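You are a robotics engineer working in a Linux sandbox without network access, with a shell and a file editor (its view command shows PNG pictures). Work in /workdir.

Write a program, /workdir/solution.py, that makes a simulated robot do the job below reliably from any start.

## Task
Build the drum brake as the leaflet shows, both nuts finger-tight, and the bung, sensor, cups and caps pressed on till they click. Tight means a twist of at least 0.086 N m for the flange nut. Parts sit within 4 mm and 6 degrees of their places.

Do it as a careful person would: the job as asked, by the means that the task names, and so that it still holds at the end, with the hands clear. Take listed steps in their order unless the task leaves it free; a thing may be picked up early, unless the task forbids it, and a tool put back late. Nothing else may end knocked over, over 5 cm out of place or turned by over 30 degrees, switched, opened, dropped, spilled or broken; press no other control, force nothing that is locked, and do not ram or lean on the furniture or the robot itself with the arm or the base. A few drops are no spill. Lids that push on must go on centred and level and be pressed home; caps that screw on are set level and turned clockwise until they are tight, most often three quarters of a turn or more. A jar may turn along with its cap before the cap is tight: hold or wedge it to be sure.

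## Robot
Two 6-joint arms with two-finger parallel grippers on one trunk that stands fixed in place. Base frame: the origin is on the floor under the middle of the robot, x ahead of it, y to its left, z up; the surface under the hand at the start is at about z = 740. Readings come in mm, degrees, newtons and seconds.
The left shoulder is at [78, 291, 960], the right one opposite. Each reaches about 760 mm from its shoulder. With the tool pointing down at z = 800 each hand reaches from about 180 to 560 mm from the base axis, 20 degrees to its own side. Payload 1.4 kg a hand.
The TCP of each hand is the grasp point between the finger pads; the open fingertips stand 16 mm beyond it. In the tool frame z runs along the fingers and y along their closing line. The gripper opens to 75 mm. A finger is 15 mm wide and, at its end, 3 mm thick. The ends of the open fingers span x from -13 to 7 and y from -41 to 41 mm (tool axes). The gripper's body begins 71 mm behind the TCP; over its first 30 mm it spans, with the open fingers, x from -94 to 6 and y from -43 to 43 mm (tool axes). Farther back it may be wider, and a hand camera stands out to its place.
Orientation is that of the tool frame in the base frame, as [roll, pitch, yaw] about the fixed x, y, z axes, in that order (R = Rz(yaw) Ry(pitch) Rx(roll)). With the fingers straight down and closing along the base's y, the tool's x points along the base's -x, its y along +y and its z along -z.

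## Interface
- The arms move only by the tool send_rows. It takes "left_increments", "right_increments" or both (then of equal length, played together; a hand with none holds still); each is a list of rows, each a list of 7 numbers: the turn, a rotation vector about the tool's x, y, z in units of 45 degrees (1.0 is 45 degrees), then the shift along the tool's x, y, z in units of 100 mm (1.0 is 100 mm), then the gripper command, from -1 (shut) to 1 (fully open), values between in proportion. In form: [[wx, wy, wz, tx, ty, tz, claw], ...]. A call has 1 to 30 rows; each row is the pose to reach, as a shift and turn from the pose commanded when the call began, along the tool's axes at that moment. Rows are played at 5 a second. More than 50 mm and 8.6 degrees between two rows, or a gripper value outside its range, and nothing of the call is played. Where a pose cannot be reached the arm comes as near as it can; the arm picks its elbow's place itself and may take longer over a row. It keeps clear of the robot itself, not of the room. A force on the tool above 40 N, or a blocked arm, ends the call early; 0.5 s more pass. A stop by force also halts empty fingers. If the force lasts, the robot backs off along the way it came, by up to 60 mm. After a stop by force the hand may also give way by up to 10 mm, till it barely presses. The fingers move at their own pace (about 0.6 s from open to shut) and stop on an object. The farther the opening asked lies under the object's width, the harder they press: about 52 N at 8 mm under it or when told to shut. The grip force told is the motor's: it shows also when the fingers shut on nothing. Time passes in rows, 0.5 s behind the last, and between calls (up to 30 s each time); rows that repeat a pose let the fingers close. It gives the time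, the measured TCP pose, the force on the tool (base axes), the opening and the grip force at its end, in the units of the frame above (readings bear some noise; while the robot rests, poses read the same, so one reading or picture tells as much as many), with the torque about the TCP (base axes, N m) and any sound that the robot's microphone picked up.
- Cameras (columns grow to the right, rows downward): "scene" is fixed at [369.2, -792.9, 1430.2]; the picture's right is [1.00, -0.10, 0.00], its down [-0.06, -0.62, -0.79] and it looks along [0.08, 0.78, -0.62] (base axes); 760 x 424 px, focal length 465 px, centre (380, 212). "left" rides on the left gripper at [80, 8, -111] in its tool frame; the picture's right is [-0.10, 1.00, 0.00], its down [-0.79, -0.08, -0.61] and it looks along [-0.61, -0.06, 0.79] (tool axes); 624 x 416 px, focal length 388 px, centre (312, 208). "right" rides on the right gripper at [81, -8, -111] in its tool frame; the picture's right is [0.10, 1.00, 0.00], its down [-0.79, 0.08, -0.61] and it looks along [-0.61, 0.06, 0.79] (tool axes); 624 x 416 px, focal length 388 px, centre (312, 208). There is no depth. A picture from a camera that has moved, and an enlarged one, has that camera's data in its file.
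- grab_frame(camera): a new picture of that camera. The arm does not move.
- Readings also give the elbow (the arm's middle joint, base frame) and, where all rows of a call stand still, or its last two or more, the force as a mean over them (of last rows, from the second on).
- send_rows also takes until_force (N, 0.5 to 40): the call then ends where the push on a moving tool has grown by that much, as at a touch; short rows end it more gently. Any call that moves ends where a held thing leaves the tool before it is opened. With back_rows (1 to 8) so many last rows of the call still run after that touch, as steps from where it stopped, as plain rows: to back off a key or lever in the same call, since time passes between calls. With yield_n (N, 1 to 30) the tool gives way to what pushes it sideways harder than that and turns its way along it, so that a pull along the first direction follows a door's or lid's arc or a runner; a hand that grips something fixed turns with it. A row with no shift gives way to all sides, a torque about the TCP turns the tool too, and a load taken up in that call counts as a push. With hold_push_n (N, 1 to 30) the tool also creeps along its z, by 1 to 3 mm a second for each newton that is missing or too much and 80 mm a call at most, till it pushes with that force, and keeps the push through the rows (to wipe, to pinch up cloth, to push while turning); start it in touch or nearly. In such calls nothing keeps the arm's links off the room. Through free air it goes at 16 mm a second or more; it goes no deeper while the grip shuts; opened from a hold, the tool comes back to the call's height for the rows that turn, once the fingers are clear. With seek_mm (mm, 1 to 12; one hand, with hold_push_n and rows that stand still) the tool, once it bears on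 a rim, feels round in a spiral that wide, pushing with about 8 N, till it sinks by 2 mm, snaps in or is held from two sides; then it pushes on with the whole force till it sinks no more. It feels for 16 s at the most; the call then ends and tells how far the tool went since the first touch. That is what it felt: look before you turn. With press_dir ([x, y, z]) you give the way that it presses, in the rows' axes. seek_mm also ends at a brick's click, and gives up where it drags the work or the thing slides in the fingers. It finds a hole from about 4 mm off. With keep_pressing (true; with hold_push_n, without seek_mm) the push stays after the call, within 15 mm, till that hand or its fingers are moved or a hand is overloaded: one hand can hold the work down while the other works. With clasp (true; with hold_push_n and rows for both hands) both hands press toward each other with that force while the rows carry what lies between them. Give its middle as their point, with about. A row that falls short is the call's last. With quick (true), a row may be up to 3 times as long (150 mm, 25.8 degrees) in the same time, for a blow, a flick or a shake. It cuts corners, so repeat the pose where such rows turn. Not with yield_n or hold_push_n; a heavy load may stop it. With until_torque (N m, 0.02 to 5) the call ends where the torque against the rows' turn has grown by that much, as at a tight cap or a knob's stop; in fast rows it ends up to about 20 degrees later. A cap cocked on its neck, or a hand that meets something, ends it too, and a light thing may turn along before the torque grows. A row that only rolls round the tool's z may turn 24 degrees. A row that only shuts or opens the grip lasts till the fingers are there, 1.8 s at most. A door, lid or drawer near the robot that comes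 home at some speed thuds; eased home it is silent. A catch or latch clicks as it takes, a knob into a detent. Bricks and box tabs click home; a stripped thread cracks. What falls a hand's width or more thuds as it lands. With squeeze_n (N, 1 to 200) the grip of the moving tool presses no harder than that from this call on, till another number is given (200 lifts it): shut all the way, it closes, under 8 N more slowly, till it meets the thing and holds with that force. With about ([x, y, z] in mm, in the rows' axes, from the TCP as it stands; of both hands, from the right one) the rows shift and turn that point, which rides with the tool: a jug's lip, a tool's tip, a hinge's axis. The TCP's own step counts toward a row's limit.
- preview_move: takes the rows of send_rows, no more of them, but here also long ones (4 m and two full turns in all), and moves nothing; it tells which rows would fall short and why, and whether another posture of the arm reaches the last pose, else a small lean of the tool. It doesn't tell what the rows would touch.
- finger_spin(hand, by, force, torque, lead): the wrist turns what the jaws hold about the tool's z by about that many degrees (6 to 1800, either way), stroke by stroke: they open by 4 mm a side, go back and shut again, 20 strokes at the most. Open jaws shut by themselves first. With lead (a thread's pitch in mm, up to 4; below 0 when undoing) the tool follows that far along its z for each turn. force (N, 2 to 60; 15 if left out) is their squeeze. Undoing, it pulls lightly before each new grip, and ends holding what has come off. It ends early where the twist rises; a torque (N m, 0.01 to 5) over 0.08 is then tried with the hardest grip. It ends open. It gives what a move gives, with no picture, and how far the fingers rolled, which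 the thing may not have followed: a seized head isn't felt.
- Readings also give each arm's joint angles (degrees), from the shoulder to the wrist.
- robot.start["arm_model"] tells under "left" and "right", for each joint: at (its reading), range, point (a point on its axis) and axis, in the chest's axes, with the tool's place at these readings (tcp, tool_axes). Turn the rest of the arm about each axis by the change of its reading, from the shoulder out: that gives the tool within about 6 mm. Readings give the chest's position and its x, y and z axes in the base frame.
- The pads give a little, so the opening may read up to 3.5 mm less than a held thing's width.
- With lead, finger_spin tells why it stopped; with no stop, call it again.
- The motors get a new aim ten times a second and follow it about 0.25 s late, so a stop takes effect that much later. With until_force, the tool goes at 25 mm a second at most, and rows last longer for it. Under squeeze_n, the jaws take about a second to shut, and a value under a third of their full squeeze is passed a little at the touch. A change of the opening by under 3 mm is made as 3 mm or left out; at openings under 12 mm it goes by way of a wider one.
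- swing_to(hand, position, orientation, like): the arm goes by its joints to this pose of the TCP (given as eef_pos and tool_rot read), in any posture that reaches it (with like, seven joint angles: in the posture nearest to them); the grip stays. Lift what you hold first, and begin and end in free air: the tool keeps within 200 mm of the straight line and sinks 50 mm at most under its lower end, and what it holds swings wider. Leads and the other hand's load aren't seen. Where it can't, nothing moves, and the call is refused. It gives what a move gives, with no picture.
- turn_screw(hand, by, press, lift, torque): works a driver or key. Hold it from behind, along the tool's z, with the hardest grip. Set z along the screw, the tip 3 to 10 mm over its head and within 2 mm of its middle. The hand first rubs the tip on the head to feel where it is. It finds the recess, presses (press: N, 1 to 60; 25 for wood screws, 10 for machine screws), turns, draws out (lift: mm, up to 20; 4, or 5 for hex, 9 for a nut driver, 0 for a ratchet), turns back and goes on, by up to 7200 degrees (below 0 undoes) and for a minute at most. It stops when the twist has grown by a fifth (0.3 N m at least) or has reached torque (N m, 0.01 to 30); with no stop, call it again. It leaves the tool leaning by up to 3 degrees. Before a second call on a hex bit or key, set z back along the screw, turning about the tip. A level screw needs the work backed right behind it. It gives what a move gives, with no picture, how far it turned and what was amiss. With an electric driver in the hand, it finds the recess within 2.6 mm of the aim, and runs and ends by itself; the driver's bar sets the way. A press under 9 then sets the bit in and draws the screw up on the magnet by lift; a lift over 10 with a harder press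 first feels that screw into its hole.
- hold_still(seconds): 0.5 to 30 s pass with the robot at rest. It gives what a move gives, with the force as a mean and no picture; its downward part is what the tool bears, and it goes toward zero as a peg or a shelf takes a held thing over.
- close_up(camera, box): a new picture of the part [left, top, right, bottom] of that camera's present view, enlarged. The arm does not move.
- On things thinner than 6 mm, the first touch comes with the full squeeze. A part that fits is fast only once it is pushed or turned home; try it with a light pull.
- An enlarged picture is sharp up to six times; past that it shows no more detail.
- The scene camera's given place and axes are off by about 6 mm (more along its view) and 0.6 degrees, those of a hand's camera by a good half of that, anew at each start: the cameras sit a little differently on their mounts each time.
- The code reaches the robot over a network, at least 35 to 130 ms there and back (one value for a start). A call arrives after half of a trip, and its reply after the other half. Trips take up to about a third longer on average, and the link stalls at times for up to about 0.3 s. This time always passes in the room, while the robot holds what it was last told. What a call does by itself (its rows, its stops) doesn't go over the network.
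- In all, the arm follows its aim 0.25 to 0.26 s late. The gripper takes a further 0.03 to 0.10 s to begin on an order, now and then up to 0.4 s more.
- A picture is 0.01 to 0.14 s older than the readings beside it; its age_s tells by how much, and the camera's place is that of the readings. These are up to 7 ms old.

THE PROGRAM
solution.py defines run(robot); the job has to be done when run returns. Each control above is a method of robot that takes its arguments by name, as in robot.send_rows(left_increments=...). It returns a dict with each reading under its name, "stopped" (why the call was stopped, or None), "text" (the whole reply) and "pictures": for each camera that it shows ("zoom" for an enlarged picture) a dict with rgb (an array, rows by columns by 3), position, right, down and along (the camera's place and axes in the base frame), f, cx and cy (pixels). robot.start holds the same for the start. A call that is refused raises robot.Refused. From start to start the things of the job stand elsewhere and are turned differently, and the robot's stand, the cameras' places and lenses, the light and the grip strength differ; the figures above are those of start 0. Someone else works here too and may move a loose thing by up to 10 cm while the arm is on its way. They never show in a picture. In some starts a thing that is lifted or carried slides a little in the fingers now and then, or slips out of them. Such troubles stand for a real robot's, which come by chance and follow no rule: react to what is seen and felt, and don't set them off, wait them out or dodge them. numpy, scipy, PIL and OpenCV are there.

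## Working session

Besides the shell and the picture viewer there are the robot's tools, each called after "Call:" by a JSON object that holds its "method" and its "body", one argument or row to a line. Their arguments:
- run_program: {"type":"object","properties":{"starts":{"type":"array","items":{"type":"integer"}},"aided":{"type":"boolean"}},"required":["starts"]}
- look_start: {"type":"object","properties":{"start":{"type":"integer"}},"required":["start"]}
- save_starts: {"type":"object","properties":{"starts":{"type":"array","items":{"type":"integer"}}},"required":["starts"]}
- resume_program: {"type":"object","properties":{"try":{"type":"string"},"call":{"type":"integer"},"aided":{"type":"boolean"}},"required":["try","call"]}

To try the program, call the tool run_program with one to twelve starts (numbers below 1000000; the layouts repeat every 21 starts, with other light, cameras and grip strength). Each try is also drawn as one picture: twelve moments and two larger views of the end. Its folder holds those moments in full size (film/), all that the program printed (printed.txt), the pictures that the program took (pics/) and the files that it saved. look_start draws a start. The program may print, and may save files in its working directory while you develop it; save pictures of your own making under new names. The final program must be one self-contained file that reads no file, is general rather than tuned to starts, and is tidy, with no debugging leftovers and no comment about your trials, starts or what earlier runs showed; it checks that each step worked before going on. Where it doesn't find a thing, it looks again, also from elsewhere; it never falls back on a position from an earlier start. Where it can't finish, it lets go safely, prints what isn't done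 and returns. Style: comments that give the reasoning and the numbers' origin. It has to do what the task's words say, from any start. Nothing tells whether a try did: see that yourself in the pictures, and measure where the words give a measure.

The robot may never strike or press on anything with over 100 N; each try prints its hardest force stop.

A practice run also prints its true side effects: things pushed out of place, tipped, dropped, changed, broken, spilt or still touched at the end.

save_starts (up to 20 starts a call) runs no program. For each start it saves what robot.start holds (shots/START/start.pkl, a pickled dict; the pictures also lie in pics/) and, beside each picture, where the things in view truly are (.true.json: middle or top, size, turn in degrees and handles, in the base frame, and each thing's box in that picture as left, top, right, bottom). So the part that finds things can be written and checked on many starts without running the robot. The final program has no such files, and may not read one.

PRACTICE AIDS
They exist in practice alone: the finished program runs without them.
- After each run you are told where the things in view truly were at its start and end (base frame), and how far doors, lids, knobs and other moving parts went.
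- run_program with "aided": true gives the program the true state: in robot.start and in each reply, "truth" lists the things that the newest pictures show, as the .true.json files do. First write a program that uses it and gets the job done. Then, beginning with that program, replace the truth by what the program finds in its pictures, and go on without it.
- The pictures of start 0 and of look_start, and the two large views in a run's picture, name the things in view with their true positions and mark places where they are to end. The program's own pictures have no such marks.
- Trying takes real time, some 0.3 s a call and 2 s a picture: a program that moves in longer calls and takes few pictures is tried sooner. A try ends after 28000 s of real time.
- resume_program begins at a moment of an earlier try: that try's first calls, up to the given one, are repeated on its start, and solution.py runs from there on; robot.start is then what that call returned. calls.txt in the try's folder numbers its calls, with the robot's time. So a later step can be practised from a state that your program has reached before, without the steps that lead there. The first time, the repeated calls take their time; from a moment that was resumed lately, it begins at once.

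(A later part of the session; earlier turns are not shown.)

View /workdir/v/a.png

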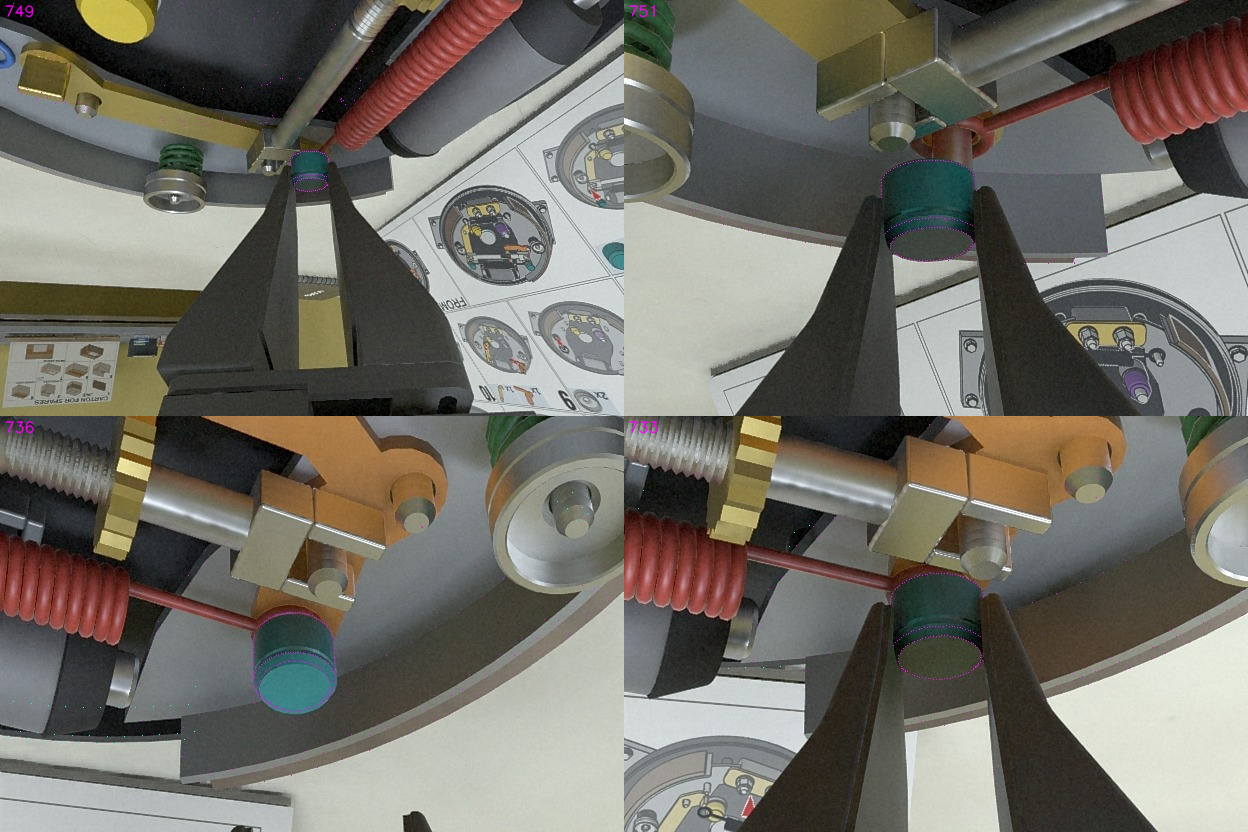

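```bash
cd /workdir/dev; wc -l src/*; cat src/10_geo* src/20_parts*
```

```text
   218 src/10_geo.py
   223 src/20_parts.py
   280 src/30_vision.py
   335 src/40_arm.py
   241 src/50_scene.py
   157 src/55_find.py
   227 src/60_plan.py
   384 src/70_job.py
  2065 total
"""Builds the drum brake of the leaflet with two soft arms and their hand cameras.

The arms' readings are off by millimetres and degrees, while the parts fit their pins within a millimetre. So every
part is known by its shape, and its pose is measured by fitting the shape's edges to the hand cameras' pictures. One
Kalman filter holds the parts' poses together with the arms' errors. Each part is then picked with a grasp that is
planned for both ends of its way, steered over its seat by eye, lowered, pressed or screwed home, and checked.

Lengths are in mm, angles in degrees, forces in N. Poses are 4 x 4 matrices.
"""
from contextlib import suppress
from dataclasses import dataclass, field, replace
from functools import cached_property, lru_cache
from itertools import product

import cv2
import numpy as np
from scipy.linalg import block_diag
from scipy.spatial import ConvexHull, Delaunay, KDTree
from scipy.spatial.transform import Rotation

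# ---------------------------------------------------------------- poses

UP = np.array([0.0, 0.0, 1.0])


def turn(x=0.0, y=0.0, z=0.0):
    """The pose that turns by a rotation vector."""
    pose = np.eye(4)
    pose[:3, :3] = cv2.Rodrigues(np.radians([x, y, z], dtype=float))[0]
    return pose


def shift(x=0.0, y=0.0, z=0.0):
    pose = np.eye(4)
    pose[:3, 3] = x, y, z
    return pose


def inv(pose):
    back = np.eye(4)
    back[:3, :3] = pose[:3, :3].T
    back[:3, 3] = -pose[:3, :3].T @ pose[:3, 3]
    return back


def from_twist(twist):
    """A small motion, given as three shifts and a rotation vector, as a pose."""
    return shift(*twist[:3]) @ turn(*twist[3:])


def from_twists(twists):
    poses = np.tile(np.eye(4), (len(twists), 1, 1))
    poses[:, :3, :3] = Rotation.from_rotvec(twists[:, 3:], degrees=True).as_matrix()
    poses[:, :3, 3] = twists[:, :3]
    return poses


def to_twist(pose):
    return np.r_[pose[:3, 3], Rotation.from_matrix(pose[:3, :3]).as_rotvec(degrees=True)]


def carry(pose):
    """The 6 x 6 matrix that takes a twist from a pose's own frame into the frame that the pose is given in."""
    rot, out = pose[:3, :3], np.zeros((6, 6))
    out[:3, :3] = out[3:, 3:] = rot
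    out[:3, 3:] = np.cross(pose[:3, 3], rot, axisb=0, axisc=0) * np.pi / 180
    return out


def apply(pose, points):
    return np.asarray(points, float) @ pose[:3, :3].T + pose[:3, 3]


def norm(vectors):
    return np.sqrt(np.square(vectors).sum(-1))


def unit(vectors):
    return vectors / (norm(vectors)[..., None] + 1e-12)


def heading(pose):
    return np.degrees(np.arctan2(pose[1, 0], pose[0, 0]))


def lean(pose):
    """The angle between a pose's z axis and that of the frame it is given in."""
    return np.degrees(np.arccos(np.clip(pose[2, 2], -1, 1)))


def spread(*sigmas):
    return np.diag(np.square(np.array(sigmas, float)))


# ---------------------------------------------------------------- shapes

# Median colours in the hand cameras' pictures, scaled to this colour of the table. Bare metal mirrors whatever is
# around it, so it may be of any brightness.
COLOURS = dict(table=(190, 185, 160), dark=(50, 50, 49), post=(24, 24, 22), light=(128, 122, 98), grey=(111, 110, 107),
               web=(130, 132, 128), brown=(75, 64, 47), black=(34, 33, 30), finger=(45, 44, 38), purple=(84, 61, 96),
               yellow=(182, 154, 40), teal=(60, 122, 117), green=(46, 77, 45), red=(124, 47, 39), blue=(45, 69, 113),
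               tray=(59, 91, 130), orange=(192, 120, 51), brass=(150, 125, 50), metal=(150, 148, 135))
TOLERANCES = dict(table=0.045, metal=0.11)   # of the hue, where it doesn't go with the colour's strength
PAINTS = list(COLOURS)
PALETTE = np.array(list(COLOURS.values()), float)


class Shape:
    """Triangles, which hide things, and line pieces, which may show as edges.

    A line has the normals of the two faces beside it if it shows only as an outline, and zeros if it is a crease."""

    def __init__(self, triangles, paints, lines, normals):
        self.triangles, self.paints, self.lines, self.normals = triangles, paints, lines, normals

    def __add__(self, other):
        return Shape(*(np.concatenate([getattr(self, name), getattr(other, name)])
                       for name in ("triangles", "paints", "lines", "normals")))

    def __radd__(self, zero):
        return self

    def at(self, pose):
        return Shape(apply(pose, self.triangles), self.paints, apply(pose, self.lines), self.normals @ pose[:3, :3].T)

    def mirrored(self):
        flip = np.array([1.0, -1.0, 1.0])
        return Shape((self.triangles * flip)[:, ::-1], self.paints, self.lines * flip, self.normals * flip)

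    def plain(self):
        """The same solid without edges to look for."""
        return Shape(self.triangles, self.paints, self.lines[:0], self.normals[:0])

    @cached_property
    def corners(self):
        points = self.triangles.reshape(-1, 3)
        return points[ConvexHull(points).vertices]

    @cached_property
    def cloud(self):
        """Points all over the surface, about 2 mm apart."""
        steps = np.ceil(norm(self.triangles - np.roll(self.triangles, 1, 1)).max(1) / 2).astype(int)
        points = []
        for count in np.unique(steps[steps > 0]):
            shares = np.array([(i, j, count - i - j) for i in range(count + 1) for j in range(count + 1 - i)]) / count
            points.append((shares @ self.triangles[steps == count]).reshape(-1, 3))
        points = np.concatenate(points)
        return points[np.unique(np.round(points / 2) @ (1e6, 1e3, 1), return_index=True)[1]]


def loft(rings, paint, creases=None):
    """The skin over a stack of closed rings of points, anticlockwise seen from above and listed upwards.

    There is one paint, or one for each band between two rings; creases names the rings that show as edges."""
    rings = np.asarray(rings, float)
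    ahead = np.roll(rings, -1, 1)
    a, b, c, d = rings[:-1], ahead[:-1], ahead[1:], rings[1:]
    normal = unit(np.cross(c - a, d - b))
    beside = np.stack([normal, np.roll(normal, 1, 1)], 2)
    beside[(beside[:, :, 0] * beside[:, :, 1]).sum(-1) < np.cos(np.radians(32))] = 0
    around = np.stack([rings, ahead], 2)[slice(None) if creases is None else list(creases)].reshape(-1, 2, 3)
    names = np.broadcast_to([PAINTS.index(name) for name in paint.split()], len(a))
    return Shape(np.stack([np.stack([a, b, c], 2), np.stack([a, c, d], 2)], 2).reshape(-1, 3, 3),
                 np.repeat(names, 2 * rings.shape[1]),
                 np.concatenate([around, np.stack([a, d], 2).reshape(-1, 2, 3)]),
                 np.concatenate([np.zeros_like(around), beside.reshape(-1, 2, 3)]))


def arc(radius, first=0.0, last=345.0, count=24, x=0.0, y=0.0):
    angles = np.radians(np.linspace(first, last, count))
    return np.c_[x + radius * np.cos(angles), y + radius * np.sin(angles)]


def level(outline, z):
    return np.c_[outline, np.full(len(outline), z)]


def lathe(profile, paint, x=0.0, y=0.0, count=24, creases=None):
    """A turned piece. The profile of (radius, height) runs up the outside and down the inside."""
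    return loft([level(arc(r, 0, 360 - 360 / count, count, x, y), z) for r, z in profile], paint, creases)


def slab(outline, low, high, paint, holes=(), depths=None):
    """A flat piece with an anticlockwise outline and round holes (x, y, radius), whose depths may have another paint."""
    outline = np.asarray(outline, float)
    bores = [arc(r, x=x, y=y) for x, y, r in holes]
    walls = loft([level(outline, low), level(outline, high)], paint)
    for hole in holes:
        walls += (lathe([(hole[2], high), (hole[2], low), (0, low)], depths, *hole[:2], creases=(0,)) if depths
                  else lathe([(hole[2], high), (hole[2], low)], paint, *hole[:2]))
    # Points along the long sides keep the triangles of the faces inside the outline.
    sides = [np.linspace(a, b, int(norm(b - a) / 10) + 1, endpoint=False)
             for a, b in zip(outline, np.roll(outline, -1, 0))]
    points = np.concatenate(sides + bores)
    faces = points[Delaunay(points).simplices]
    faces = faces[[cv2.pointPolygonTest(outline.astype(np.float32), tuple(middle), False) > 0
                   and all(norm(middle - (x, y)) > r for x, y, r in holes) for middle in faces.mean(1)]]
    faces = np.concatenate([np.insert(faces, 2, high, 2), np.insert(faces[:, ::-1], 2, low, 2)])
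    return walls + Shape(faces, np.full(len(faces), PAINTS.index(paint)), walls.lines[:0], walls.normals[:0])


def oblong(length, width, corner=0.0, x=0.0, y=0.0):
    """The outline of a rectangle, with round corners if wanted."""
    return np.concatenate([arc(corner, 90 * k, 90 * k + 90, 5 if corner else 1,
                               x + sx * (length / 2 - corner), y + sy * (width / 2 - corner))
                           for k, (sx, sy) in enumerate([(1, 1), (-1, 1), (-1, -1), (1, -1)])])


def band(inner, outer, first, last, low, high, paint):
    """A curved wall between two radii and two angles."""
    section = np.array([(inner, low), (inner, high), (outer, high), (outer, low)], float)
    angles = np.linspace(first, last, 25)
    rings = [apply(turn(z=angle), np.insert(section, 1, 0, 1)) for angle in angles]
    return loft([np.tile(rings[0].mean(0), (4, 1))] + rings + [np.tile(rings[-1].mean(0), (4, 1))], paint, (1, -2))


def pin(x, y, radius, low, high):
    return lathe([(radius, low), (radius, high - 1.1), (radius - 1.1, high), (0, high)], "metal", x, y, 18)


# ---------------------------------------------------------------- the brake's parts
# All sizes were measured in enlarged pictures of the parts, the seats in the leaflet's drawings. The plate's frame
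# has its origin in the middle of the plate's floor and its x axis towards the wheel cylinder's socket.

TABLE = 740.0            # the table's height, as the task gives it
FLOOR = TABLE + 28.0     # the plate's floor, on its pedestal
RAILS = TABLE + 13.0     # the top of the rails that flat parts lie on in the tray
ALONG_Y = turn(x=-90)    # lays a turned piece down


def shade(radius):
    """The darkness at the bottom of a deep hole."""
    return lathe([(radius, 0.8), (0, 0.8)], "dark").plain()


def dish_shape():
    return (lathe([(113, -5.3), (113, 8.2), (110.7, 8.2), (110.7, 0), (0, 0)], "post dark post dark", count=72)
            + lathe([(15.7, 0), (15.7, 4.3), (0, 4.3)], "metal light", count=36))


def plate_shape():
    shape = dish_shape()
    for x, y, outer, inner, top in ((-27, 29, 11, 7.15, 12.2), (-24, -22, 10, 6.2, 6.2)):
        shape += lathe([(outer, 0), (outer, top - 0.5), (outer - 0.5, top), (inner + 1.25, top), (inner, top - 1.25),
                        (inner, 0)], "dark light light light dark", x, y, creases=(1, 4))
    side = pin(-78, 15, 4, 0, 37) + pin(0, 79, 2.5, 0, 41)
    for x, y in ((-77, 34), (-12, 62), (72, 48)):
        side += lathe([(4.8, 0), (4.8, 14), (3.8, 15), (0, 15)], "post post dark", x, y, 18, (0, 2))
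    outer, inner = oblong(33, 35, x=72), oblong(26.8, 28.8, x=72)
    socket = loft([level(outer, 0), level(outer, 6), level(inner, 6), level(inner, 0)], "dark light dark", (1, 2))
    pedestal = slab(oblong(84, 254), -28, -22, "grey") + sum(
        lathe([(7, -22), (7, -16), (0, -16)], "metal", x, y, 6) for x in (-31, 31) for y in (-115, 115))
    return shape + side + side.mirrored() + socket + pedestal.plain()


def tray_shape():
    return slab(oblong(194, 120), 0, 3, "tray") + sum(
        slab(oblong(192, 5, y=y), 3, 13, "tray") for y in (-56.5, -14, 14, 56.5))


def cylinder_shape():
    end = [(0, -38), (4, -38), (5, -37), (5, -33), (9.9, -33), (13.6, -24), (13, -24)]
    body = lathe(end + [(r, -z) for r, z in end[::-1]],
                 "metal metal metal black black black grey black black black metal metal metal",
                 count=32, creases=(1, 4, 5, 8, 9, 12))
    return body.at(shift(z=20.4) @ ALONG_Y) + slab(oblong(26, 28, 1), 0, 10, "grey")


def shoe_shape(third_pin):
    """A shoe as it sits on the plate's left side."""
    inner = [(-68, 25.2), (-62, 34), (-45, 36), (-28, 46), (0, 52), (26, 48), (42, 42), (60, 39.1)]
    return (slab(np.r_[arc(93.5, 25.2, 164.2, 25), inner], 15, 18, "web", [(0, 79, 3.15)])
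            + band(93.5, 95.5, 32.2, 147.8, 0, 33, "web") + band(95.5, 100, 35, 145, 1, 32, "brown")
            + pin(48, 60, 3, 18, 30.5) + pin(-57, 44, 3, 18, 29.5) + pin(*third_pin, 3, 18, 26.5))


def nut_shape():
    hexagon = [level(arc(r / np.cos(np.pi / 6), 0, 300, 6), z) for r, z in ((6.4, 1.6), (6.4, 11.4), (6, 11.8), (3.4, 11.8))]
    return (lathe([(4.3, 0), (8.25, 0), (8.25, 1.6), (6.4, 3)], "metal", creases=(0, 1, 2)) + loft(hexagon, "metal", (1, 2))
            + lathe([(4.8, 11.8), (4.3, 11.8), (4.3, 0)], "metal", creases=(1,)) + shade(4.3))


def pawl_shape():
    outline = np.r_[arc(7.45, -78, 102, 7, 48, 60), [(29.9, 64.6)], arc(6.1, 60, 215, 6, 16, 66), [(11.6, 58), (7.7, 51.2)],
                    arc(4.4, 180, 360, 7, 12.1, 27.2), [(16.4, 48.5), (19.4, 53.7), (24.6, 50.4), (28.3, 49.6)]]
    return slab(outline, 0, 3, "orange", [(48, 60, 3.5), (16, 66, 3.5)]) + pin(28, 57, 3, 3, 15)


def lever_shape():
    outline = np.r_[arc(7.4, -94, 86, 7, 48, -60), [(30, -50), (-28.6, -47)], arc(7.3, 50, 230, 7, -41, -44),
                    [(-36.5, -59.8), (-32.4, -61.6), (29.3, -64.8)]]
    return (slab(outline, 0, 3, "brass", [(48, -60, 3.5), (-32, -54, 3.5)]) + pin(28, -57, 3, 3, 15)
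            + slab(oblong(10, 2.4, 0, -41.3, -41), 3, 13.5, "brass"))


def strut_shape():
    fork = slab([(7, 44.2), (7, 64), (3.9, 64), (3.9, 52.4), (-3.9, 52.4), (-3.9, 64), (-7, 64), (-7, 44.2)], 0, 8, "metal")
    rod = (lathe([(4, -44.2), (4, 44.2)], "metal", creases=())
           + lathe([(4, 24), (9.5, 24), (9.5, 28), (4, 28)], "brass", creases=(1, 2)))
    return rod.at(shift(z=4) @ ALONG_Y) + fork + fork.at(turn(z=180))


def spring_shape(span, coil, paint):
    """A return spring: a close-wound coil between two eyes of round wire."""
    wire = np.insert(arc(1.1, 330, 0, 12, 5.4, 1.1), 1, 0, 1)
    end = (loft([apply(shift(y=span / 2) @ turn(z=angle), wire) for angle in range(0, 361, 20)], paint, ())
           + lathe([(1.1, coil / 2), (1.1, span / 2 - 5.4)], paint, count=12, creases=()).at(shift(z=1.1) @ ALONG_Y))
    body = lathe([(0, -coil / 2), (5.55, -coil / 2), (5.55, coil / 2), (0, coil / 2)], paint, creases=(1, 2))
    return body.at(shift(z=6) @ ALONG_Y) + end + end.mirrored()


@dataclass
class Grip:
    """A way to hold a part, in the part's frame."""
    point: tuple            # midway between the pads
    yaw: float              # 0 closes along y
    width: float
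    sink: float             # how far the fingertips reach below the point
    swings: tuple = (0,)    # turns out of the level that the closing line may take, on a round bar
    cost: float = 0.0       # how much less welcome it is than the best grip


@dataclass(eq=False)
class Kind:
    """One sort of part. Its own frame has its origin on the underside, and the plate's axes when it is seated."""
    name: str
    shape: Shape
    paint: str              # the colour to look for
    symmetry: int = 1       # equal poses in one turn; 0 if it is round
    seats: list = field(default_factory=list)
    travel: float = 0.0     # how far above the seat it first meets its pin or hole
    grips: list = field(default_factory=list)
    clicks: bool = False
    screws: bool = False
    spots: tuple = (None,)  # where that colour may show, if not in the middle
    in_tray: bool = False
    pegs: tuple = ()        # the pins of other parts that it goes onto: their kind, and x and y in the plate's frame
    drop: float = 0.0       # how far above the seat it is let go
    rolls: int = 0          # how far it may roll about its y axis when it falls; 90 if its two faces are alike

    @cached_property
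    def middle(self):
        return (self.shape.corners.min(0) + self.shape.corners.max(0)) / 2

    @cached_property
    def size(self):
        return norm(self.shape.corners - self.middle).max()

    @property
    def fastens(self):
        return self.clicks or self.screws

    def rest(self, height, x=0, y=0):
        """Its pose on a level when it is tipped about its axes by these angles."""
        return shift(z=height - apply(turn(x, y), self.shape.corners)[:, 2].min()) @ turn(x, y)

    def turns(self, step=15):
        """The turns that leave it looking the same."""
        return [turn(z=angle) for angle in np.arange(0, 360, 360 / self.symmetry if self.symmetry else step)]


def in_place(name, shape, paint, origin, **more):
    """A kind whose shape is given in the plate's frame."""
    return Kind(name, shape.at(shift(-origin[0], -origin[1])), paint, 1, [origin], **more)


def rim_grips(side):
    return [Grip((96.75 * np.cos(np.radians(angle)), side * (96.75 * np.sin(np.radians(angle)) - 70), 27),
                 side * (angle - 90), 6.5, 7, cost=abs(angle - 90) / 15) for angle in range(70, 111, 10)]


def pin_grips(x, y):
    return [Grip((x, y, 10), yaw, 6, 5) for yaw in range(0, 180, 15)]


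def bar_grips(z, width, sink, places, swings):
    return [Grip((0, y, z), 90, width, sink, swings, abs(y) / 15) for y in places]


DISH = Kind("plate's round outline", dish_shape(), "dark", 0)
PLATE = Kind("backing plate", plate_shape(), "dark")
TRAY = Kind("tray", tray_shape(), "tray", 2)
SENSOR = Kind("sensor", lathe([(0, 0), (7, 0), (7, 10), (9.5, 10), (9.5, 25), (8.5, 26), (5, 26), (5, 33.5), (4.4, 34.1), (0, 34.1)],
                              "black black purple purple purple purple metal metal metal", creases=(1, 3, 4, 5, 7, 8)),
              "purple", 0, [(-27, 29, 2)], 10, [Grip((0, 0, 21), 0, 19, 6)], clicks=True, rolls=180)
BUNG = Kind("bung", lathe([(0, 0), (6, 0), (6, 5.2), (9, 5.2), (9, 13.4), (7.5, 15.9), (0, 15.9)], "yellow", creases=(3, 4, 5)),
            "yellow", 0, [(-24, -22, 2)], 4.2, [Grip((0, 0, 11), 0, 18, 4)], clicks=True, rolls=180)
BLOCK = Kind("anchor block", slab(oblong(20, 48, 3), 0, 18, "grey", [(0, 15, 4.3), (0, -15, 4.3)], "dark"), "grey", 2,
             [(-78, 0, 0)], 37, [Grip((0, 0, 12), 90, 20, 7), Grip((0, 0, 12), 0, 48, 7, cost=0.5)], rolls=90)
CYLINDER = Kind("wheel cylinder", cylinder_shape(), "grey", 2, [(72, 0, 0)], 6,
                bar_grips(20.4, 26, 4.5, (0,), (-12, 0, 12)), rolls=180)
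LEADING = in_place("leading shoe", shoe_shape((16, 66)), "brown", (0, 70, 0), travel=26, grips=rim_grips(1),
                   spots=level(arc(98, 55, 125, 3, y=-70), 26))
TRAILING = in_place("trailing shoe", shoe_shape((-32, 54)).mirrored(), "brown", (0, -70, 0), travel=26,
                    grips=rim_grips(-1), spots=level(arc(98, -55, -125, 3, y=70), 26))
COVER = Kind("cover plate", slab(oblong(22, 68, 6), 0, 3, "brass", [(0, 15, 4.5), (0, -15, 4.5)]), "brass", 2,
             [(-78, 0, 18)], 19, [Grip((0, 0, 1.5), 90, 22, 4), Grip((0, 0, 1.5), 0, 68, 4, cost=1),
                                  Grip((0, 0, 1.5), 90, 22, 1.5, cost=4)], in_tray=True, drop=3.5)
NUT = Kind("flange nut", nut_shape(), "metal", 6, [(-78, 15, 21), (-78, -15, 21)], 16, [Grip((0, 0, 8.5), 0, 13, 3.5)],
           screws=True, drop=6.5, rolls=180)
# It has 4 mm of play on its pin at y = 79, and settles about 1 mm outwards when it is let go.
GREEN = Kind("hold-down spring", lathe([(8.3, 0.8), (8.3, 13.2), (6.6, 13.2), (6.6, 0.8)], "green") + shade(6.6), "green", 0,
             [(0, 78, 18), (0, -78, 18)], 23, [Grip((0, 0, 8), 0, 16.6, 4)], drop=2, rolls=90)
CUP = Kind("spring cup", lathe([(2.8, 0), (10.6, 0), (10.6, 2.7), (10.6, 9.1), (9.4, 9.1), (9.4, 4), (3.8, 4), (2.8, 3.2), (2.8, 0)],
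                               "metal", count=32, creases=range(2, 9)),
           "metal", 0, [(0, 79, 32), (0, -79, 32)], 9, [Grip((0, 0, 5.5), 0, 21.2, 3.7)], clicks=True, rolls=180)
PAWL = in_place("pawl", pawl_shape(), "orange", (28, 57, 18), travel=12.5, grips=pin_grips(0, 0), in_tray=True,
                pegs=((LEADING, 48, 60), (LEADING, 16, 66)))
LEVER = in_place("handbrake lever", lever_shape(), "brass", (8, -56, 18), travel=12.5, grips=pin_grips(20, -1), in_tray=True,
                 pegs=((TRAILING, 48, -60), (TRAILING, -32, -54)))
STRUT = Kind("strut", strut_shape(), "brass", 1, [(28, 0, 21)], 12, bar_grips(4, 8, 5, (-10, 0), (-24, -12, 0, 12, 24)),
             spots=((0, 26, 6),), in_tray=True, pegs=((PAWL, 28, 57), (LEVER, 28, -57)), rolls=90)
RED = Kind("red spring", spring_shape(120, 62, "red"), "red", 2, [(48, 0, 21)], 9.5,
           bar_grips(6, 11.8, 4, (0,), (-12, 0, 12)) + [Grip((0, 0, 7), 0, 64, 4, cost=2)],
           pegs=((LEADING, 48, 60), (TRAILING, 48, -60)), rolls=180)
BLUE = Kind("blue spring", spring_shape(88, 44, "blue"), "blue", 2, [(-57, 0, 18)], 11.5,
            bar_grips(6, 11.8, 4, (0,), (-12, 0, 12)) + [Grip((0, 0, 7), 0, 46, 4, cost=2)],
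            pegs=((LEADING, -57, 44), (TRAILING, -57, -44)), rolls=180)
CAP = Kind("pivot cap", lathe([(0, 7), (3.1, 7), (3.1, 0), (7, 0), (7, 9), (6, 10), (0, 10)], "black black teal teal teal teal",
                              creases=(2, 3, 4, 5)),
           "teal", 0, [(48, 60, 23.2), (48, -60, 23.2)], 7.3, [Grip((0, 0, 6), 0, 14, 3.5)], clicks=True, pegs=RED.pegs, rolls=180)

# The leaflet's order.
STEPS = [SENSOR, BUNG, BLOCK, CYLINDER, LEADING, TRAILING, COVER, NUT, GREEN, CUP, PAWL, LEVER, STRUT, RED, BLUE, CAP]

# ---------------------------------------------------------------- the hand, in the tool's frame

# Sections through a finger, measured in the hand cameras' pictures: z, x of its front and back, and the distance of its
# outer and inner face from the pad's plane.
FINGER = np.array([(-68, 9.7, -94, 21.5, 2.2), (-52, 9.7, -78, 21.5, 2.2), (-28, 6.8, -46.9, 14.9, 2.4),
                   (-10.5, 6.8, -27.9, 7.5, 0.8), (14.5, 6.7, -6.8, 3.05, 0), (16, 6.8, -4.3, 2.75, 0)])
FINGER_RINGS = np.array([[(front, inner, z), (front, outer, z), (back, outer, z), (back, inner, z)]
                         for z, front, back, outer, inner in FINGER])
FINGER_SHAPE = loft(FINGER_RINGS, "finger", (5,))
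BODY_SHAPE = slab(oblong(102, 130, x=-43), -90, -57, "finger").plain()


@lru_cache(maxsize=8)
def hand_shape(width):
    finger = FINGER_SHAPE.at(shift(y=width / 2))
    return finger + finger.mirrored() + BODY_SHAPE
```

```bash
cd /workdir/dev; cat src/40_arm*
```

```text
# ---------------------------------------------------------------- what is believed, and how surely

class Belief:
    """One Kalman filter for the errors of both arms and of all things, which keep their estimates themselves."""

    def __init__(self):
        self.cov, self.members = np.zeros((0, 0)), []

    def join(self, member, cov):
        """Takes a member in and tells its rows."""
        self.members.append(member)
        self.cov = block_diag(self.cov, cov)
        return slice(len(self.cov) - len(cov), len(self.cov))

    def widen(self, rows, slope):
        """A slope by some rows as one by all of them."""
        full = np.zeros((len(slope), len(self.cov)))
        full[:, rows] = slope
        return full

    def learn(self, slope, step, before, after):
        """Passes on that a quantity with this slope has moved by a step, and its covariance from before to after."""
        gain = np.linalg.solve(before, slope @ self.cov).T
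        for member in self.members:
            member.correct(gain[member.rows] @ step)
        self.cov -= gain @ (before - after) @ gain.T
        self.cov = (self.cov + self.cov.T) / 2

    def tie(self, rows, slope, noise):
        """From now on these rows' error is what the slope makes of the present errors, plus noise."""
        self.cov[rows] = slope @ self.cov
        self.cov[:, rows] = self.cov @ slope.T
        self.cov[rows, rows] += noise


# ---------------------------------------------------------------- the arms
# The links' sizes come from robot.start["arm_model"] and from readings at many poses. Each arm turns about an upright
# axis; shoulder, elbow and wrist pitch work in that plane; then the wrist leans sideways and rolls.

AXES = dict(left=np.array([60.0, 300.0, 960.0]), right=np.array([60.0, -300.0, 960.0]))
UPPER_ARM, FOREARM, WRIST_LINK, SHOULDER_OUT = 264.0, 252.3, 74.0, 20.0
WRIST_TO_TOOL = turn(y=180) @ shift(44.3, 0, 166.3)
STRETCH = 511.0          # from shoulder to wrist; a straighter elbow no longer follows well
ROW_SHIFT, ROW_TURN = 42.0, 7.5   # a little under what one row may do
# The first joint's link trails its motor by this much, as pictures of the plate showed, and the others' by less.
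BACKLASH = np.array([0.14, 0.04, 0.0, 0.0, 0.0, 0.0])
TOUCH = 9.0              # N; friction and the heaviest part's weight show as up to 7
PULL = 20.0              # N; what doesn't come along with this much is stuck


class Mishap(Exception):
    """Something went wrong with a part, which has to be found and taken anew."""


def stance_of(side, pose):
    """A tool pose as the arm's azimuth, its wrist's distance out from and up from the shoulder, tilt, lean and roll."""
    wrist = pose @ inv(WRIST_TO_TOOL)
    x, y, z = wrist[:3, 3] - AXES[side]
    azimuth = np.degrees(np.arctan2(y, x))
    rot = turn(z=-azimuth) @ wrist
    tilt = -np.arctan2(rot[0, 2], rot[2, 2])
    return np.array([azimuth, np.hypot(x, y) - SHOULDER_OUT - WRIST_LINK * np.sin(tilt), z + WRIST_LINK * np.cos(tilt),
                     *np.degrees([tilt, np.arcsin(-rot[1, 2]), np.arctan2(rot[1, 0], rot[1, 1])])])


def pose_of(side, stance):
    azimuth, out, up, tilt, sideways, roll = stance
    return (shift(*AXES[side]) @ turn(z=azimuth) @ shift(SHOULDER_OUT + out, 0, up) @ turn(y=-tilt)
            @ shift(z=-WRIST_LINK) @ turn(x=sideways) @ turn(z=roll) @ WRIST_TO_TOOL)


def joints_of(stance):
    azimuth, out, up, tilt, sideways, roll = stance
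    bend = np.arccos(np.clip((out ** 2 + up ** 2 - UPPER_ARM ** 2 - FOREARM ** 2) / (2 * UPPER_ARM * FOREARM), -1, 0.9995))
    shoulder = np.arctan2(out, up) - np.arctan2(FOREARM * np.sin(bend), UPPER_ARM + FOREARM * np.cos(bend))
    shoulder, bend = np.degrees([shoulder, bend])
    return np.array([azimuth, shoulder, bend, 180 - tilt - shoulder - bend, sideways, roll])


def stance_at(joints):
    azimuth, shoulder, bend, pitch, sideways, roll = joints
    angles, links = np.radians([shoulder, shoulder + bend]), np.array([UPPER_ARM, FOREARM])
    return np.array([azimuth, links @ np.sin(angles), links @ np.cos(angles), 180 - shoulder - bend - pitch, sideways, roll])


def in_reach(stance, stretch=STRETCH):
    return np.r_[stance[0], min(stance[1], np.sqrt(max(stretch ** 2 - stance[2] ** 2, 0))), stance[2:]]


def between(first, last, step=ROW_SHIFT):
    """Poses along the straight way from one pose to another."""
    way, spin = last[:3, 3] - first[:3, 3], to_twist(inv(first) @ last)[3:]
    count = int(max(norm(way) / step, norm(spin) / ROW_TURN)) + 1
    return [shift(*way * share) @ first @ turn(*spin * share) for share in np.arange(1, count + 1) / count]


class Arm:
    """One arm. Its true joints are the readings plus slowly changing offsets plus the play of the moment."""

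    def __init__(self, robot, side, belief):
        self.robot, self.side, self.belief = robot, side, belief
        self.offset, self.play, self.bend = np.zeros(6), np.zeros(6), np.eye(4)
        # The task tells of 2 to 6 degrees at the hand; pictures of the plate put nearly all of it in the wrist.
        self.rows = belief.join(self, block_diag(spread(0.4, 1.0, 1.4, 2.5, 2, 3), spread(0.1, *[0.05] * 5),
                                                 spread(2, 1.5, 5, 0.3, 0.6, 0.3)))
        self.read(robot.start)
        self.command, self.claw, self.sounds = self.reading, 1.0, ""
        self.load, self.gripped = None, 0.0   # the thing in the fingers, and their opening when they took it
        data = robot.start["pictures"][side]
        camera = shift(*data["position"])
        camera[:3, :3] = Rotation.from_matrix(np.c_[data["right"], data["down"], data["along"]]).as_matrix()
        self.mount = inv(self.reading) @ camera
        self.calibrate(Picture(data, None))

    def correct(self, change):
        self.offset, self.play = self.offset + change[:6], self.play + change[6:12]
        self.bend = self.bend @ from_twist(change[12:])

    def read(self, reply):
        self.reading = shift(*reply[self.side + "_eef_pos"])
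        self.reading[:3, :3] = Rotation.from_euler("xyz", reply[self.side + "_tool_rot"], degrees=True).as_matrix()
        self.joints = joints_of(stance_of(self.side, self.reading))
        self.width, self.force = reply[self.side + "_width"], np.array(reply[self.side + "_force"])
        self.twist = -self.reading[:3, 2] @ reply[self.side + "_ft_torque"]   # against a clockwise roll

    def follow(self, reply):
        """Takes a reply's readings in. Whatever has moved is less sure than before."""
        before, was, force = self.joints, self.reading, self.force
        self.read(reply)
        self.sounds += str(reply.get("heard") or "")
        moved, far = self.joints - before, norm(self.reading[:3, 3] - was[:3, 3])
        far += 3 * norm(to_twist(inv(was) @ self.reading)[3:])
        kept = np.exp(-far / np.array([6, 6, 6, 30, 30, 6]))
        self.play = np.clip(self.play * np.where(BACKLASH > 0, 1, kept) - moved * (BACKLASH > 0),
                            -np.maximum(BACKLASH, np.abs(self.play)), np.maximum(BACKLASH, np.abs(self.play)))
        # A push bends the joints, by about 0.2 mm at the tool for each newton.
        bent = spread(0.01, 0.02, 0.03, 0.04, 0.02, 0) * max(norm(self.force - force) - 2, 0) ** 2
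        noise = block_diag(spread(0.03, 0.05, 0.05, 0.1, 0.1, 0.1) * far / 200,
                           spread(0.05, 0.03, 0.04, 0.08, 0.08, 0.1) * (1 - kept ** 2) + bent, np.zeros((6, 6)))
        self.belief.tie(self.rows, self.belief.widen(self.rows, np.diag(np.r_[[1] * 6, kept, [1] * 6])), noise)

    def tool_at(self, joints):
        return pose_of(self.side, stance_at(joints + self.offset + self.play)) @ self.bend

    @property
    def tool(self):
        """The tool's true pose, as far as it is known."""
        return self.tool_at(self.joints)

    @property
    def camera(self):
        return self.tool @ self.mount

    def short_of(self, goal):
        return norm((goal - self.tool)[:3, 3])

    def slope(self):
        """How the tool's true pose changes with the filter's errors."""
        back = inv(self.tool)
        by_joint = np.array([to_twist(back @ self.tool_at(self.joints + step)) / 0.01 for step in 0.01 * np.eye(6)]).T
        return self.belief.widen(self.rows, np.c_[by_joint, by_joint, np.eye(6)])

    def stance_for(self, goal):
        """The stance that will be read when the tool truly is at the goal; longer than the arm if that is too far."""
        stance = stance_of(self.side, goal @ inv(self.bend))
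        joints = joints_of(stance)
        return stance + stance_at(joints - self.offset) - stance_at(joints)

    def strain(self, goal, short=0, over=0):
        """How awkward a true pose is for the arm: small in the middle of its ranges, infinite beyond them, unless it
        may fall so far short, or turn so far into the wrist's margins."""
        stance = self.stance_for(goal)
        _, _, bend, pitch, sideways, roll = joints_of(stance)
        stretch = norm(stance[1:3])
        # The wrist pitches to 88 degrees from a line that is 14 degrees off the forearm's, and rolls to 118.
        if stretch > STRETCH + short or bend > 140 or max(abs(pitch - 14) - 82, abs(sideways) - 70, abs(roll) - 112) > over:
            return np.inf
        return np.square([max(stretch - 470, 0) / 25, max(stretch - 498, 0) / 6, roll / 90, sideways / 40]).sum()

    def act(self, aim, **arguments):
        """Has the robot play rows. Tells why it stopped, if it didn't get to its aim."""
        try:
            reply = self.robot.send_rows(**arguments)
        except self.robot.Refused as refusal:
            raise Mishap(f"a move was refused: {refusal}") from None
        self.follow(reply)
        stopped = reply["stopped"] or ("out of reach" if "out of reach" in reply["text"] else None)
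        self.command = self.reading if stopped else aim
        if self.load and self.width < 0.5 * self.gripped:
            self.load = None
            raise Mishap("it has slipped out of the fingers")
        return stopped

    def send(self, commands, **options):
        """Plays commanded poses, with more rows between them where one wouldn't do."""
        if not options.get("quick"):
            commands = [pose for first, last in zip([self.command] + commands, commands) for pose in between(first, last)]
        # The motors swing past their aim for half a second after a brisk step, and the readings with them.
        before, last = (joints_of(stance_of(self.side, pose)) for pose in ([self.command] + commands)[-2:])
        commands = commands + commands[-1:] * int(np.digitize(np.abs(last - before).max(), (0.01, 0.7, 1.5)))
        for first in range(0, len(commands), 30):
            some = commands[first:first + 30]
            steps = [to_twist(inv(self.command) @ pose) for pose in some]
            options[self.side + "_increments"] = [[*map(float, np.r_[step[3:] / 45, step[:3] / 100, self.claw])] for step in steps]
            stopped = self.act(some[-1], **options)
            if stopped:
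                return stopped
        return None

    def set_width(self, width):
        """Sets the opening that goes with the next rows."""
        self.claw = float(np.clip(width / 37.5 - 1, -1, 1))

    def open_to(self, width):
        self.set_width(width)
        self.send([self.command])

    def aim_for(self, goal):
        """The command for a true pose, as a step from the present one, so that the present sag is made up for."""
        way = joints_of(self.stance_for(goal)) - self.joints - self.play
        slack = (BACKLASH * np.sign(way) + self.play) * np.minimum(np.abs(way) / 0.05, 1) * (BACKLASH > 0)
        wanted = pose_of(self.side, stance_at(self.joints + way + slack))
        aim = shift(*(wanted[:3, 3] - self.reading[:3, 3])) @ self.command
        aim[:3, :3] = wanted[:3, :3] @ self.reading[:3, :3].T @ self.command[:3, :3]
        return pose_of(self.side, in_reach(stance_of(self.side, aim), STRETCH + 4))

    def steady(self, goal, within, point=(0, 0, 0)):
        """The same goal for a point of the tool, without turning if it is only by so little: the wrist sticks most."""
        if norm(to_twist(inv(self.tool) @ goal)[3:]) > within:
            return goal
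        return shift(*apply(goal, point) - apply(self.tool, point)) @ self.tool

    def glide(self, goal, step=ROW_SHIFT, **options):
        """Goes straight to a true pose."""
        return self.send(between(self.command, self.aim_for(goal), step), **options)

    def settle(self, goal, across=1.0, up=1.0):
        """Nudges the tool to a true pose. The joints stick and slip, so that full steps would only swing round it."""
        for share in (0.8, 0.6, 0.6, 0.5, 0.5):
            miss, spin = (goal - self.tool)[:3, 3], to_twist(inv(self.tool) @ goal)[3:]
            if norm(miss[:2]) < across and abs(miss[2]) < up and norm(spin) < 1.5 or norm(self.force) > TOUCH:
                break
            self.glide(shift(*share * miss) @ self.tool @ turn(*share * spin * (norm(spin) > 1.5)))

    def wriggle(self, goal, radius, rows, twist=0.0, about=None):
        """Goes to a true pose in dying circles, which free the joints of their friction and let a bevel find its way."""
        first, last = self.command, self.aim_for(goal)
        pivot = last[:3, 3] if about is None else last[:3, 3] + about - goal[:3, 3]
        commands = []
        for row in range(1, rows + 1):
            size, angle = min(2 * (1 - row / rows), 1), 2.2 * row
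            drop = (first[2, 3] - last[2, 3]) * max(1 - 1.5 * row / rows, 0)
            commands.append(shift(*pivot + (size * radius * np.cos(angle), size * radius * np.sin(angle), drop))
                            @ turn(z=size * twist * np.sin(1.5 * row)) @ shift(*-pivot) @ last)
        return self.send(commands)

    def press(self, most=37.0):
        """Presses down till a click is heard, then eases off. The robot stops at 40 N; push fits take up to 30."""
        start = self.command
        while "snap" not in self.sounds and self.force[2] < most and start[2, 3] - self.command[2, 3] < 50:
            # The soft arm also pushes sideways, which would jam the part: give way to that.
            step = np.r_[0.2 * self.force[:2], -np.clip(0.5 * (most - self.force[2]), 2, 7)]
            if self.send(between(self.command, shift(*step) @ self.command, 2.5)):
                break
        self.ease(start)
        return "snap" in self.sounds

    def ease(self, above=None):
        """Takes the push off the tool, on the way back to a command from before the push."""
        above = self.command if above is None else above
        for _ in range(5):
            if abs(self.force[2]) < 3.5:
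                break
            aim = above.copy()
            aim[2, 3] = self.command[2, 3] + 0.75 * self.force[2]
            self.send(between(self.command, aim, 6))

    def travel(self, goal):
        """Goes to a true pose over the plate's pins, and higher if something is in the way. Tells whether it got there."""
        if norm(to_twist(inv(self.command) @ self.reading)[3:]) > 2:   # the robot has changed its aim by itself
            self.command = self.reading
        for clear in (FLOOR + 55, FLOOR + 85):
            if not self.send(self.way_over(goal, clear)) or self.short_of(goal) < 15:
                return True
        return False

    def way_over(self, goal, clear):
        """Commands that go up, over and down, with the hand and its load above the given height on the way over."""
        body = np.r_[hand_shape(75).corners, apply(self.load.pose, self.load.kind.shape.corners) if self.load else np.zeros((0, 3))]

        def raised(stance):
            return in_reach(stance + (0, 0, max(clear - apply(pose_of(self.side, stance), body)[:, 2].min(), 0), 0, 0, 0))

        def drawn_in(stance):
            return stance - (0, max(norm(pose_of(self.side, stance)[:2, 3] - AXES[self.side][:2]) - 550, 0), 0, 0, 0, 0)

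        first, last = stance_of(self.side, self.command), in_reach(self.stance_for(goal))
        corners = [raised(first), raised(last)]
        # The leaflet stands behind the plate: a wide swing keeps well inside of it.
        if abs(first[0] - last[0]) > 8:
            corners[1:1] = [drawn_in(stance) for stance in corners]
        way = [raised(a + (b - a) * share) for a, b in zip(corners, corners[1:])
               for share in np.linspace(0, 1, 2 + int(np.abs((b - a) / (3, 36, 36, 5, 6, 6)).max()))]
        # Repeated poses keep the arm, which follows a quarter of a second late, from cutting the two corners.
        return [pose_of(self.side, stance) for stance in way[:1] + way + way[-1:] + [last]]

    def picture(self, box=None):
        reply = (self.robot.grab_frame(camera=self.side) if box is None
                 else self.robot.close_up(camera=self.side, box=[float(edge) for edge in box]))
        return Picture(next(iter(reply["pictures"].values())), self.white)

    def picture_of(self, points):
        """A picture that is enlarged round these points, but not beyond the detail that the shapes are true to."""
        pixels, size = self.lens.project(apply(inv(self.camera), points)), self.lens.size
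        low, high = np.clip(pixels.min(0) - 20, 0, size), np.clip(pixels.max(0) + 20, 0, size)
        half = size / 2 * max(((high - low) / size).max(), 0.4)
        middle = np.clip((low + high) / 2, half, size - half)
        return self.picture([*middle - half, *middle + half] if half[0] < 0.4 * size[0] else None)

    def hand(self):
        """The hand as its camera sees it."""
        return hand_shape(round(self.width, 1)).at(inv(self.mount))

    def calibrate(self, picture):
        """Finds the camera's true place from the open fingers, and its colour cast from the table."""
        colours = picture.rgb[picture.covered(self.hand()) == 0]
        bright = colours.sum(1, dtype=int)
        self.white = picture.white = np.median(colours[bright > 0.8 * np.percentile(bright, 90)], 0)
        self.lens = picture
        cov = carry(self.mount) @ spread(3, 3, 3, 0.35, 0.35, 0.35) @ carry(self.mount).T
        fit = fit_shape(picture, hand_shape(round(self.width, 1)), inv(self.mount), cov)
        if fit and fit.quality > 0.5:
            self.mount = inv(fit.pose)
```

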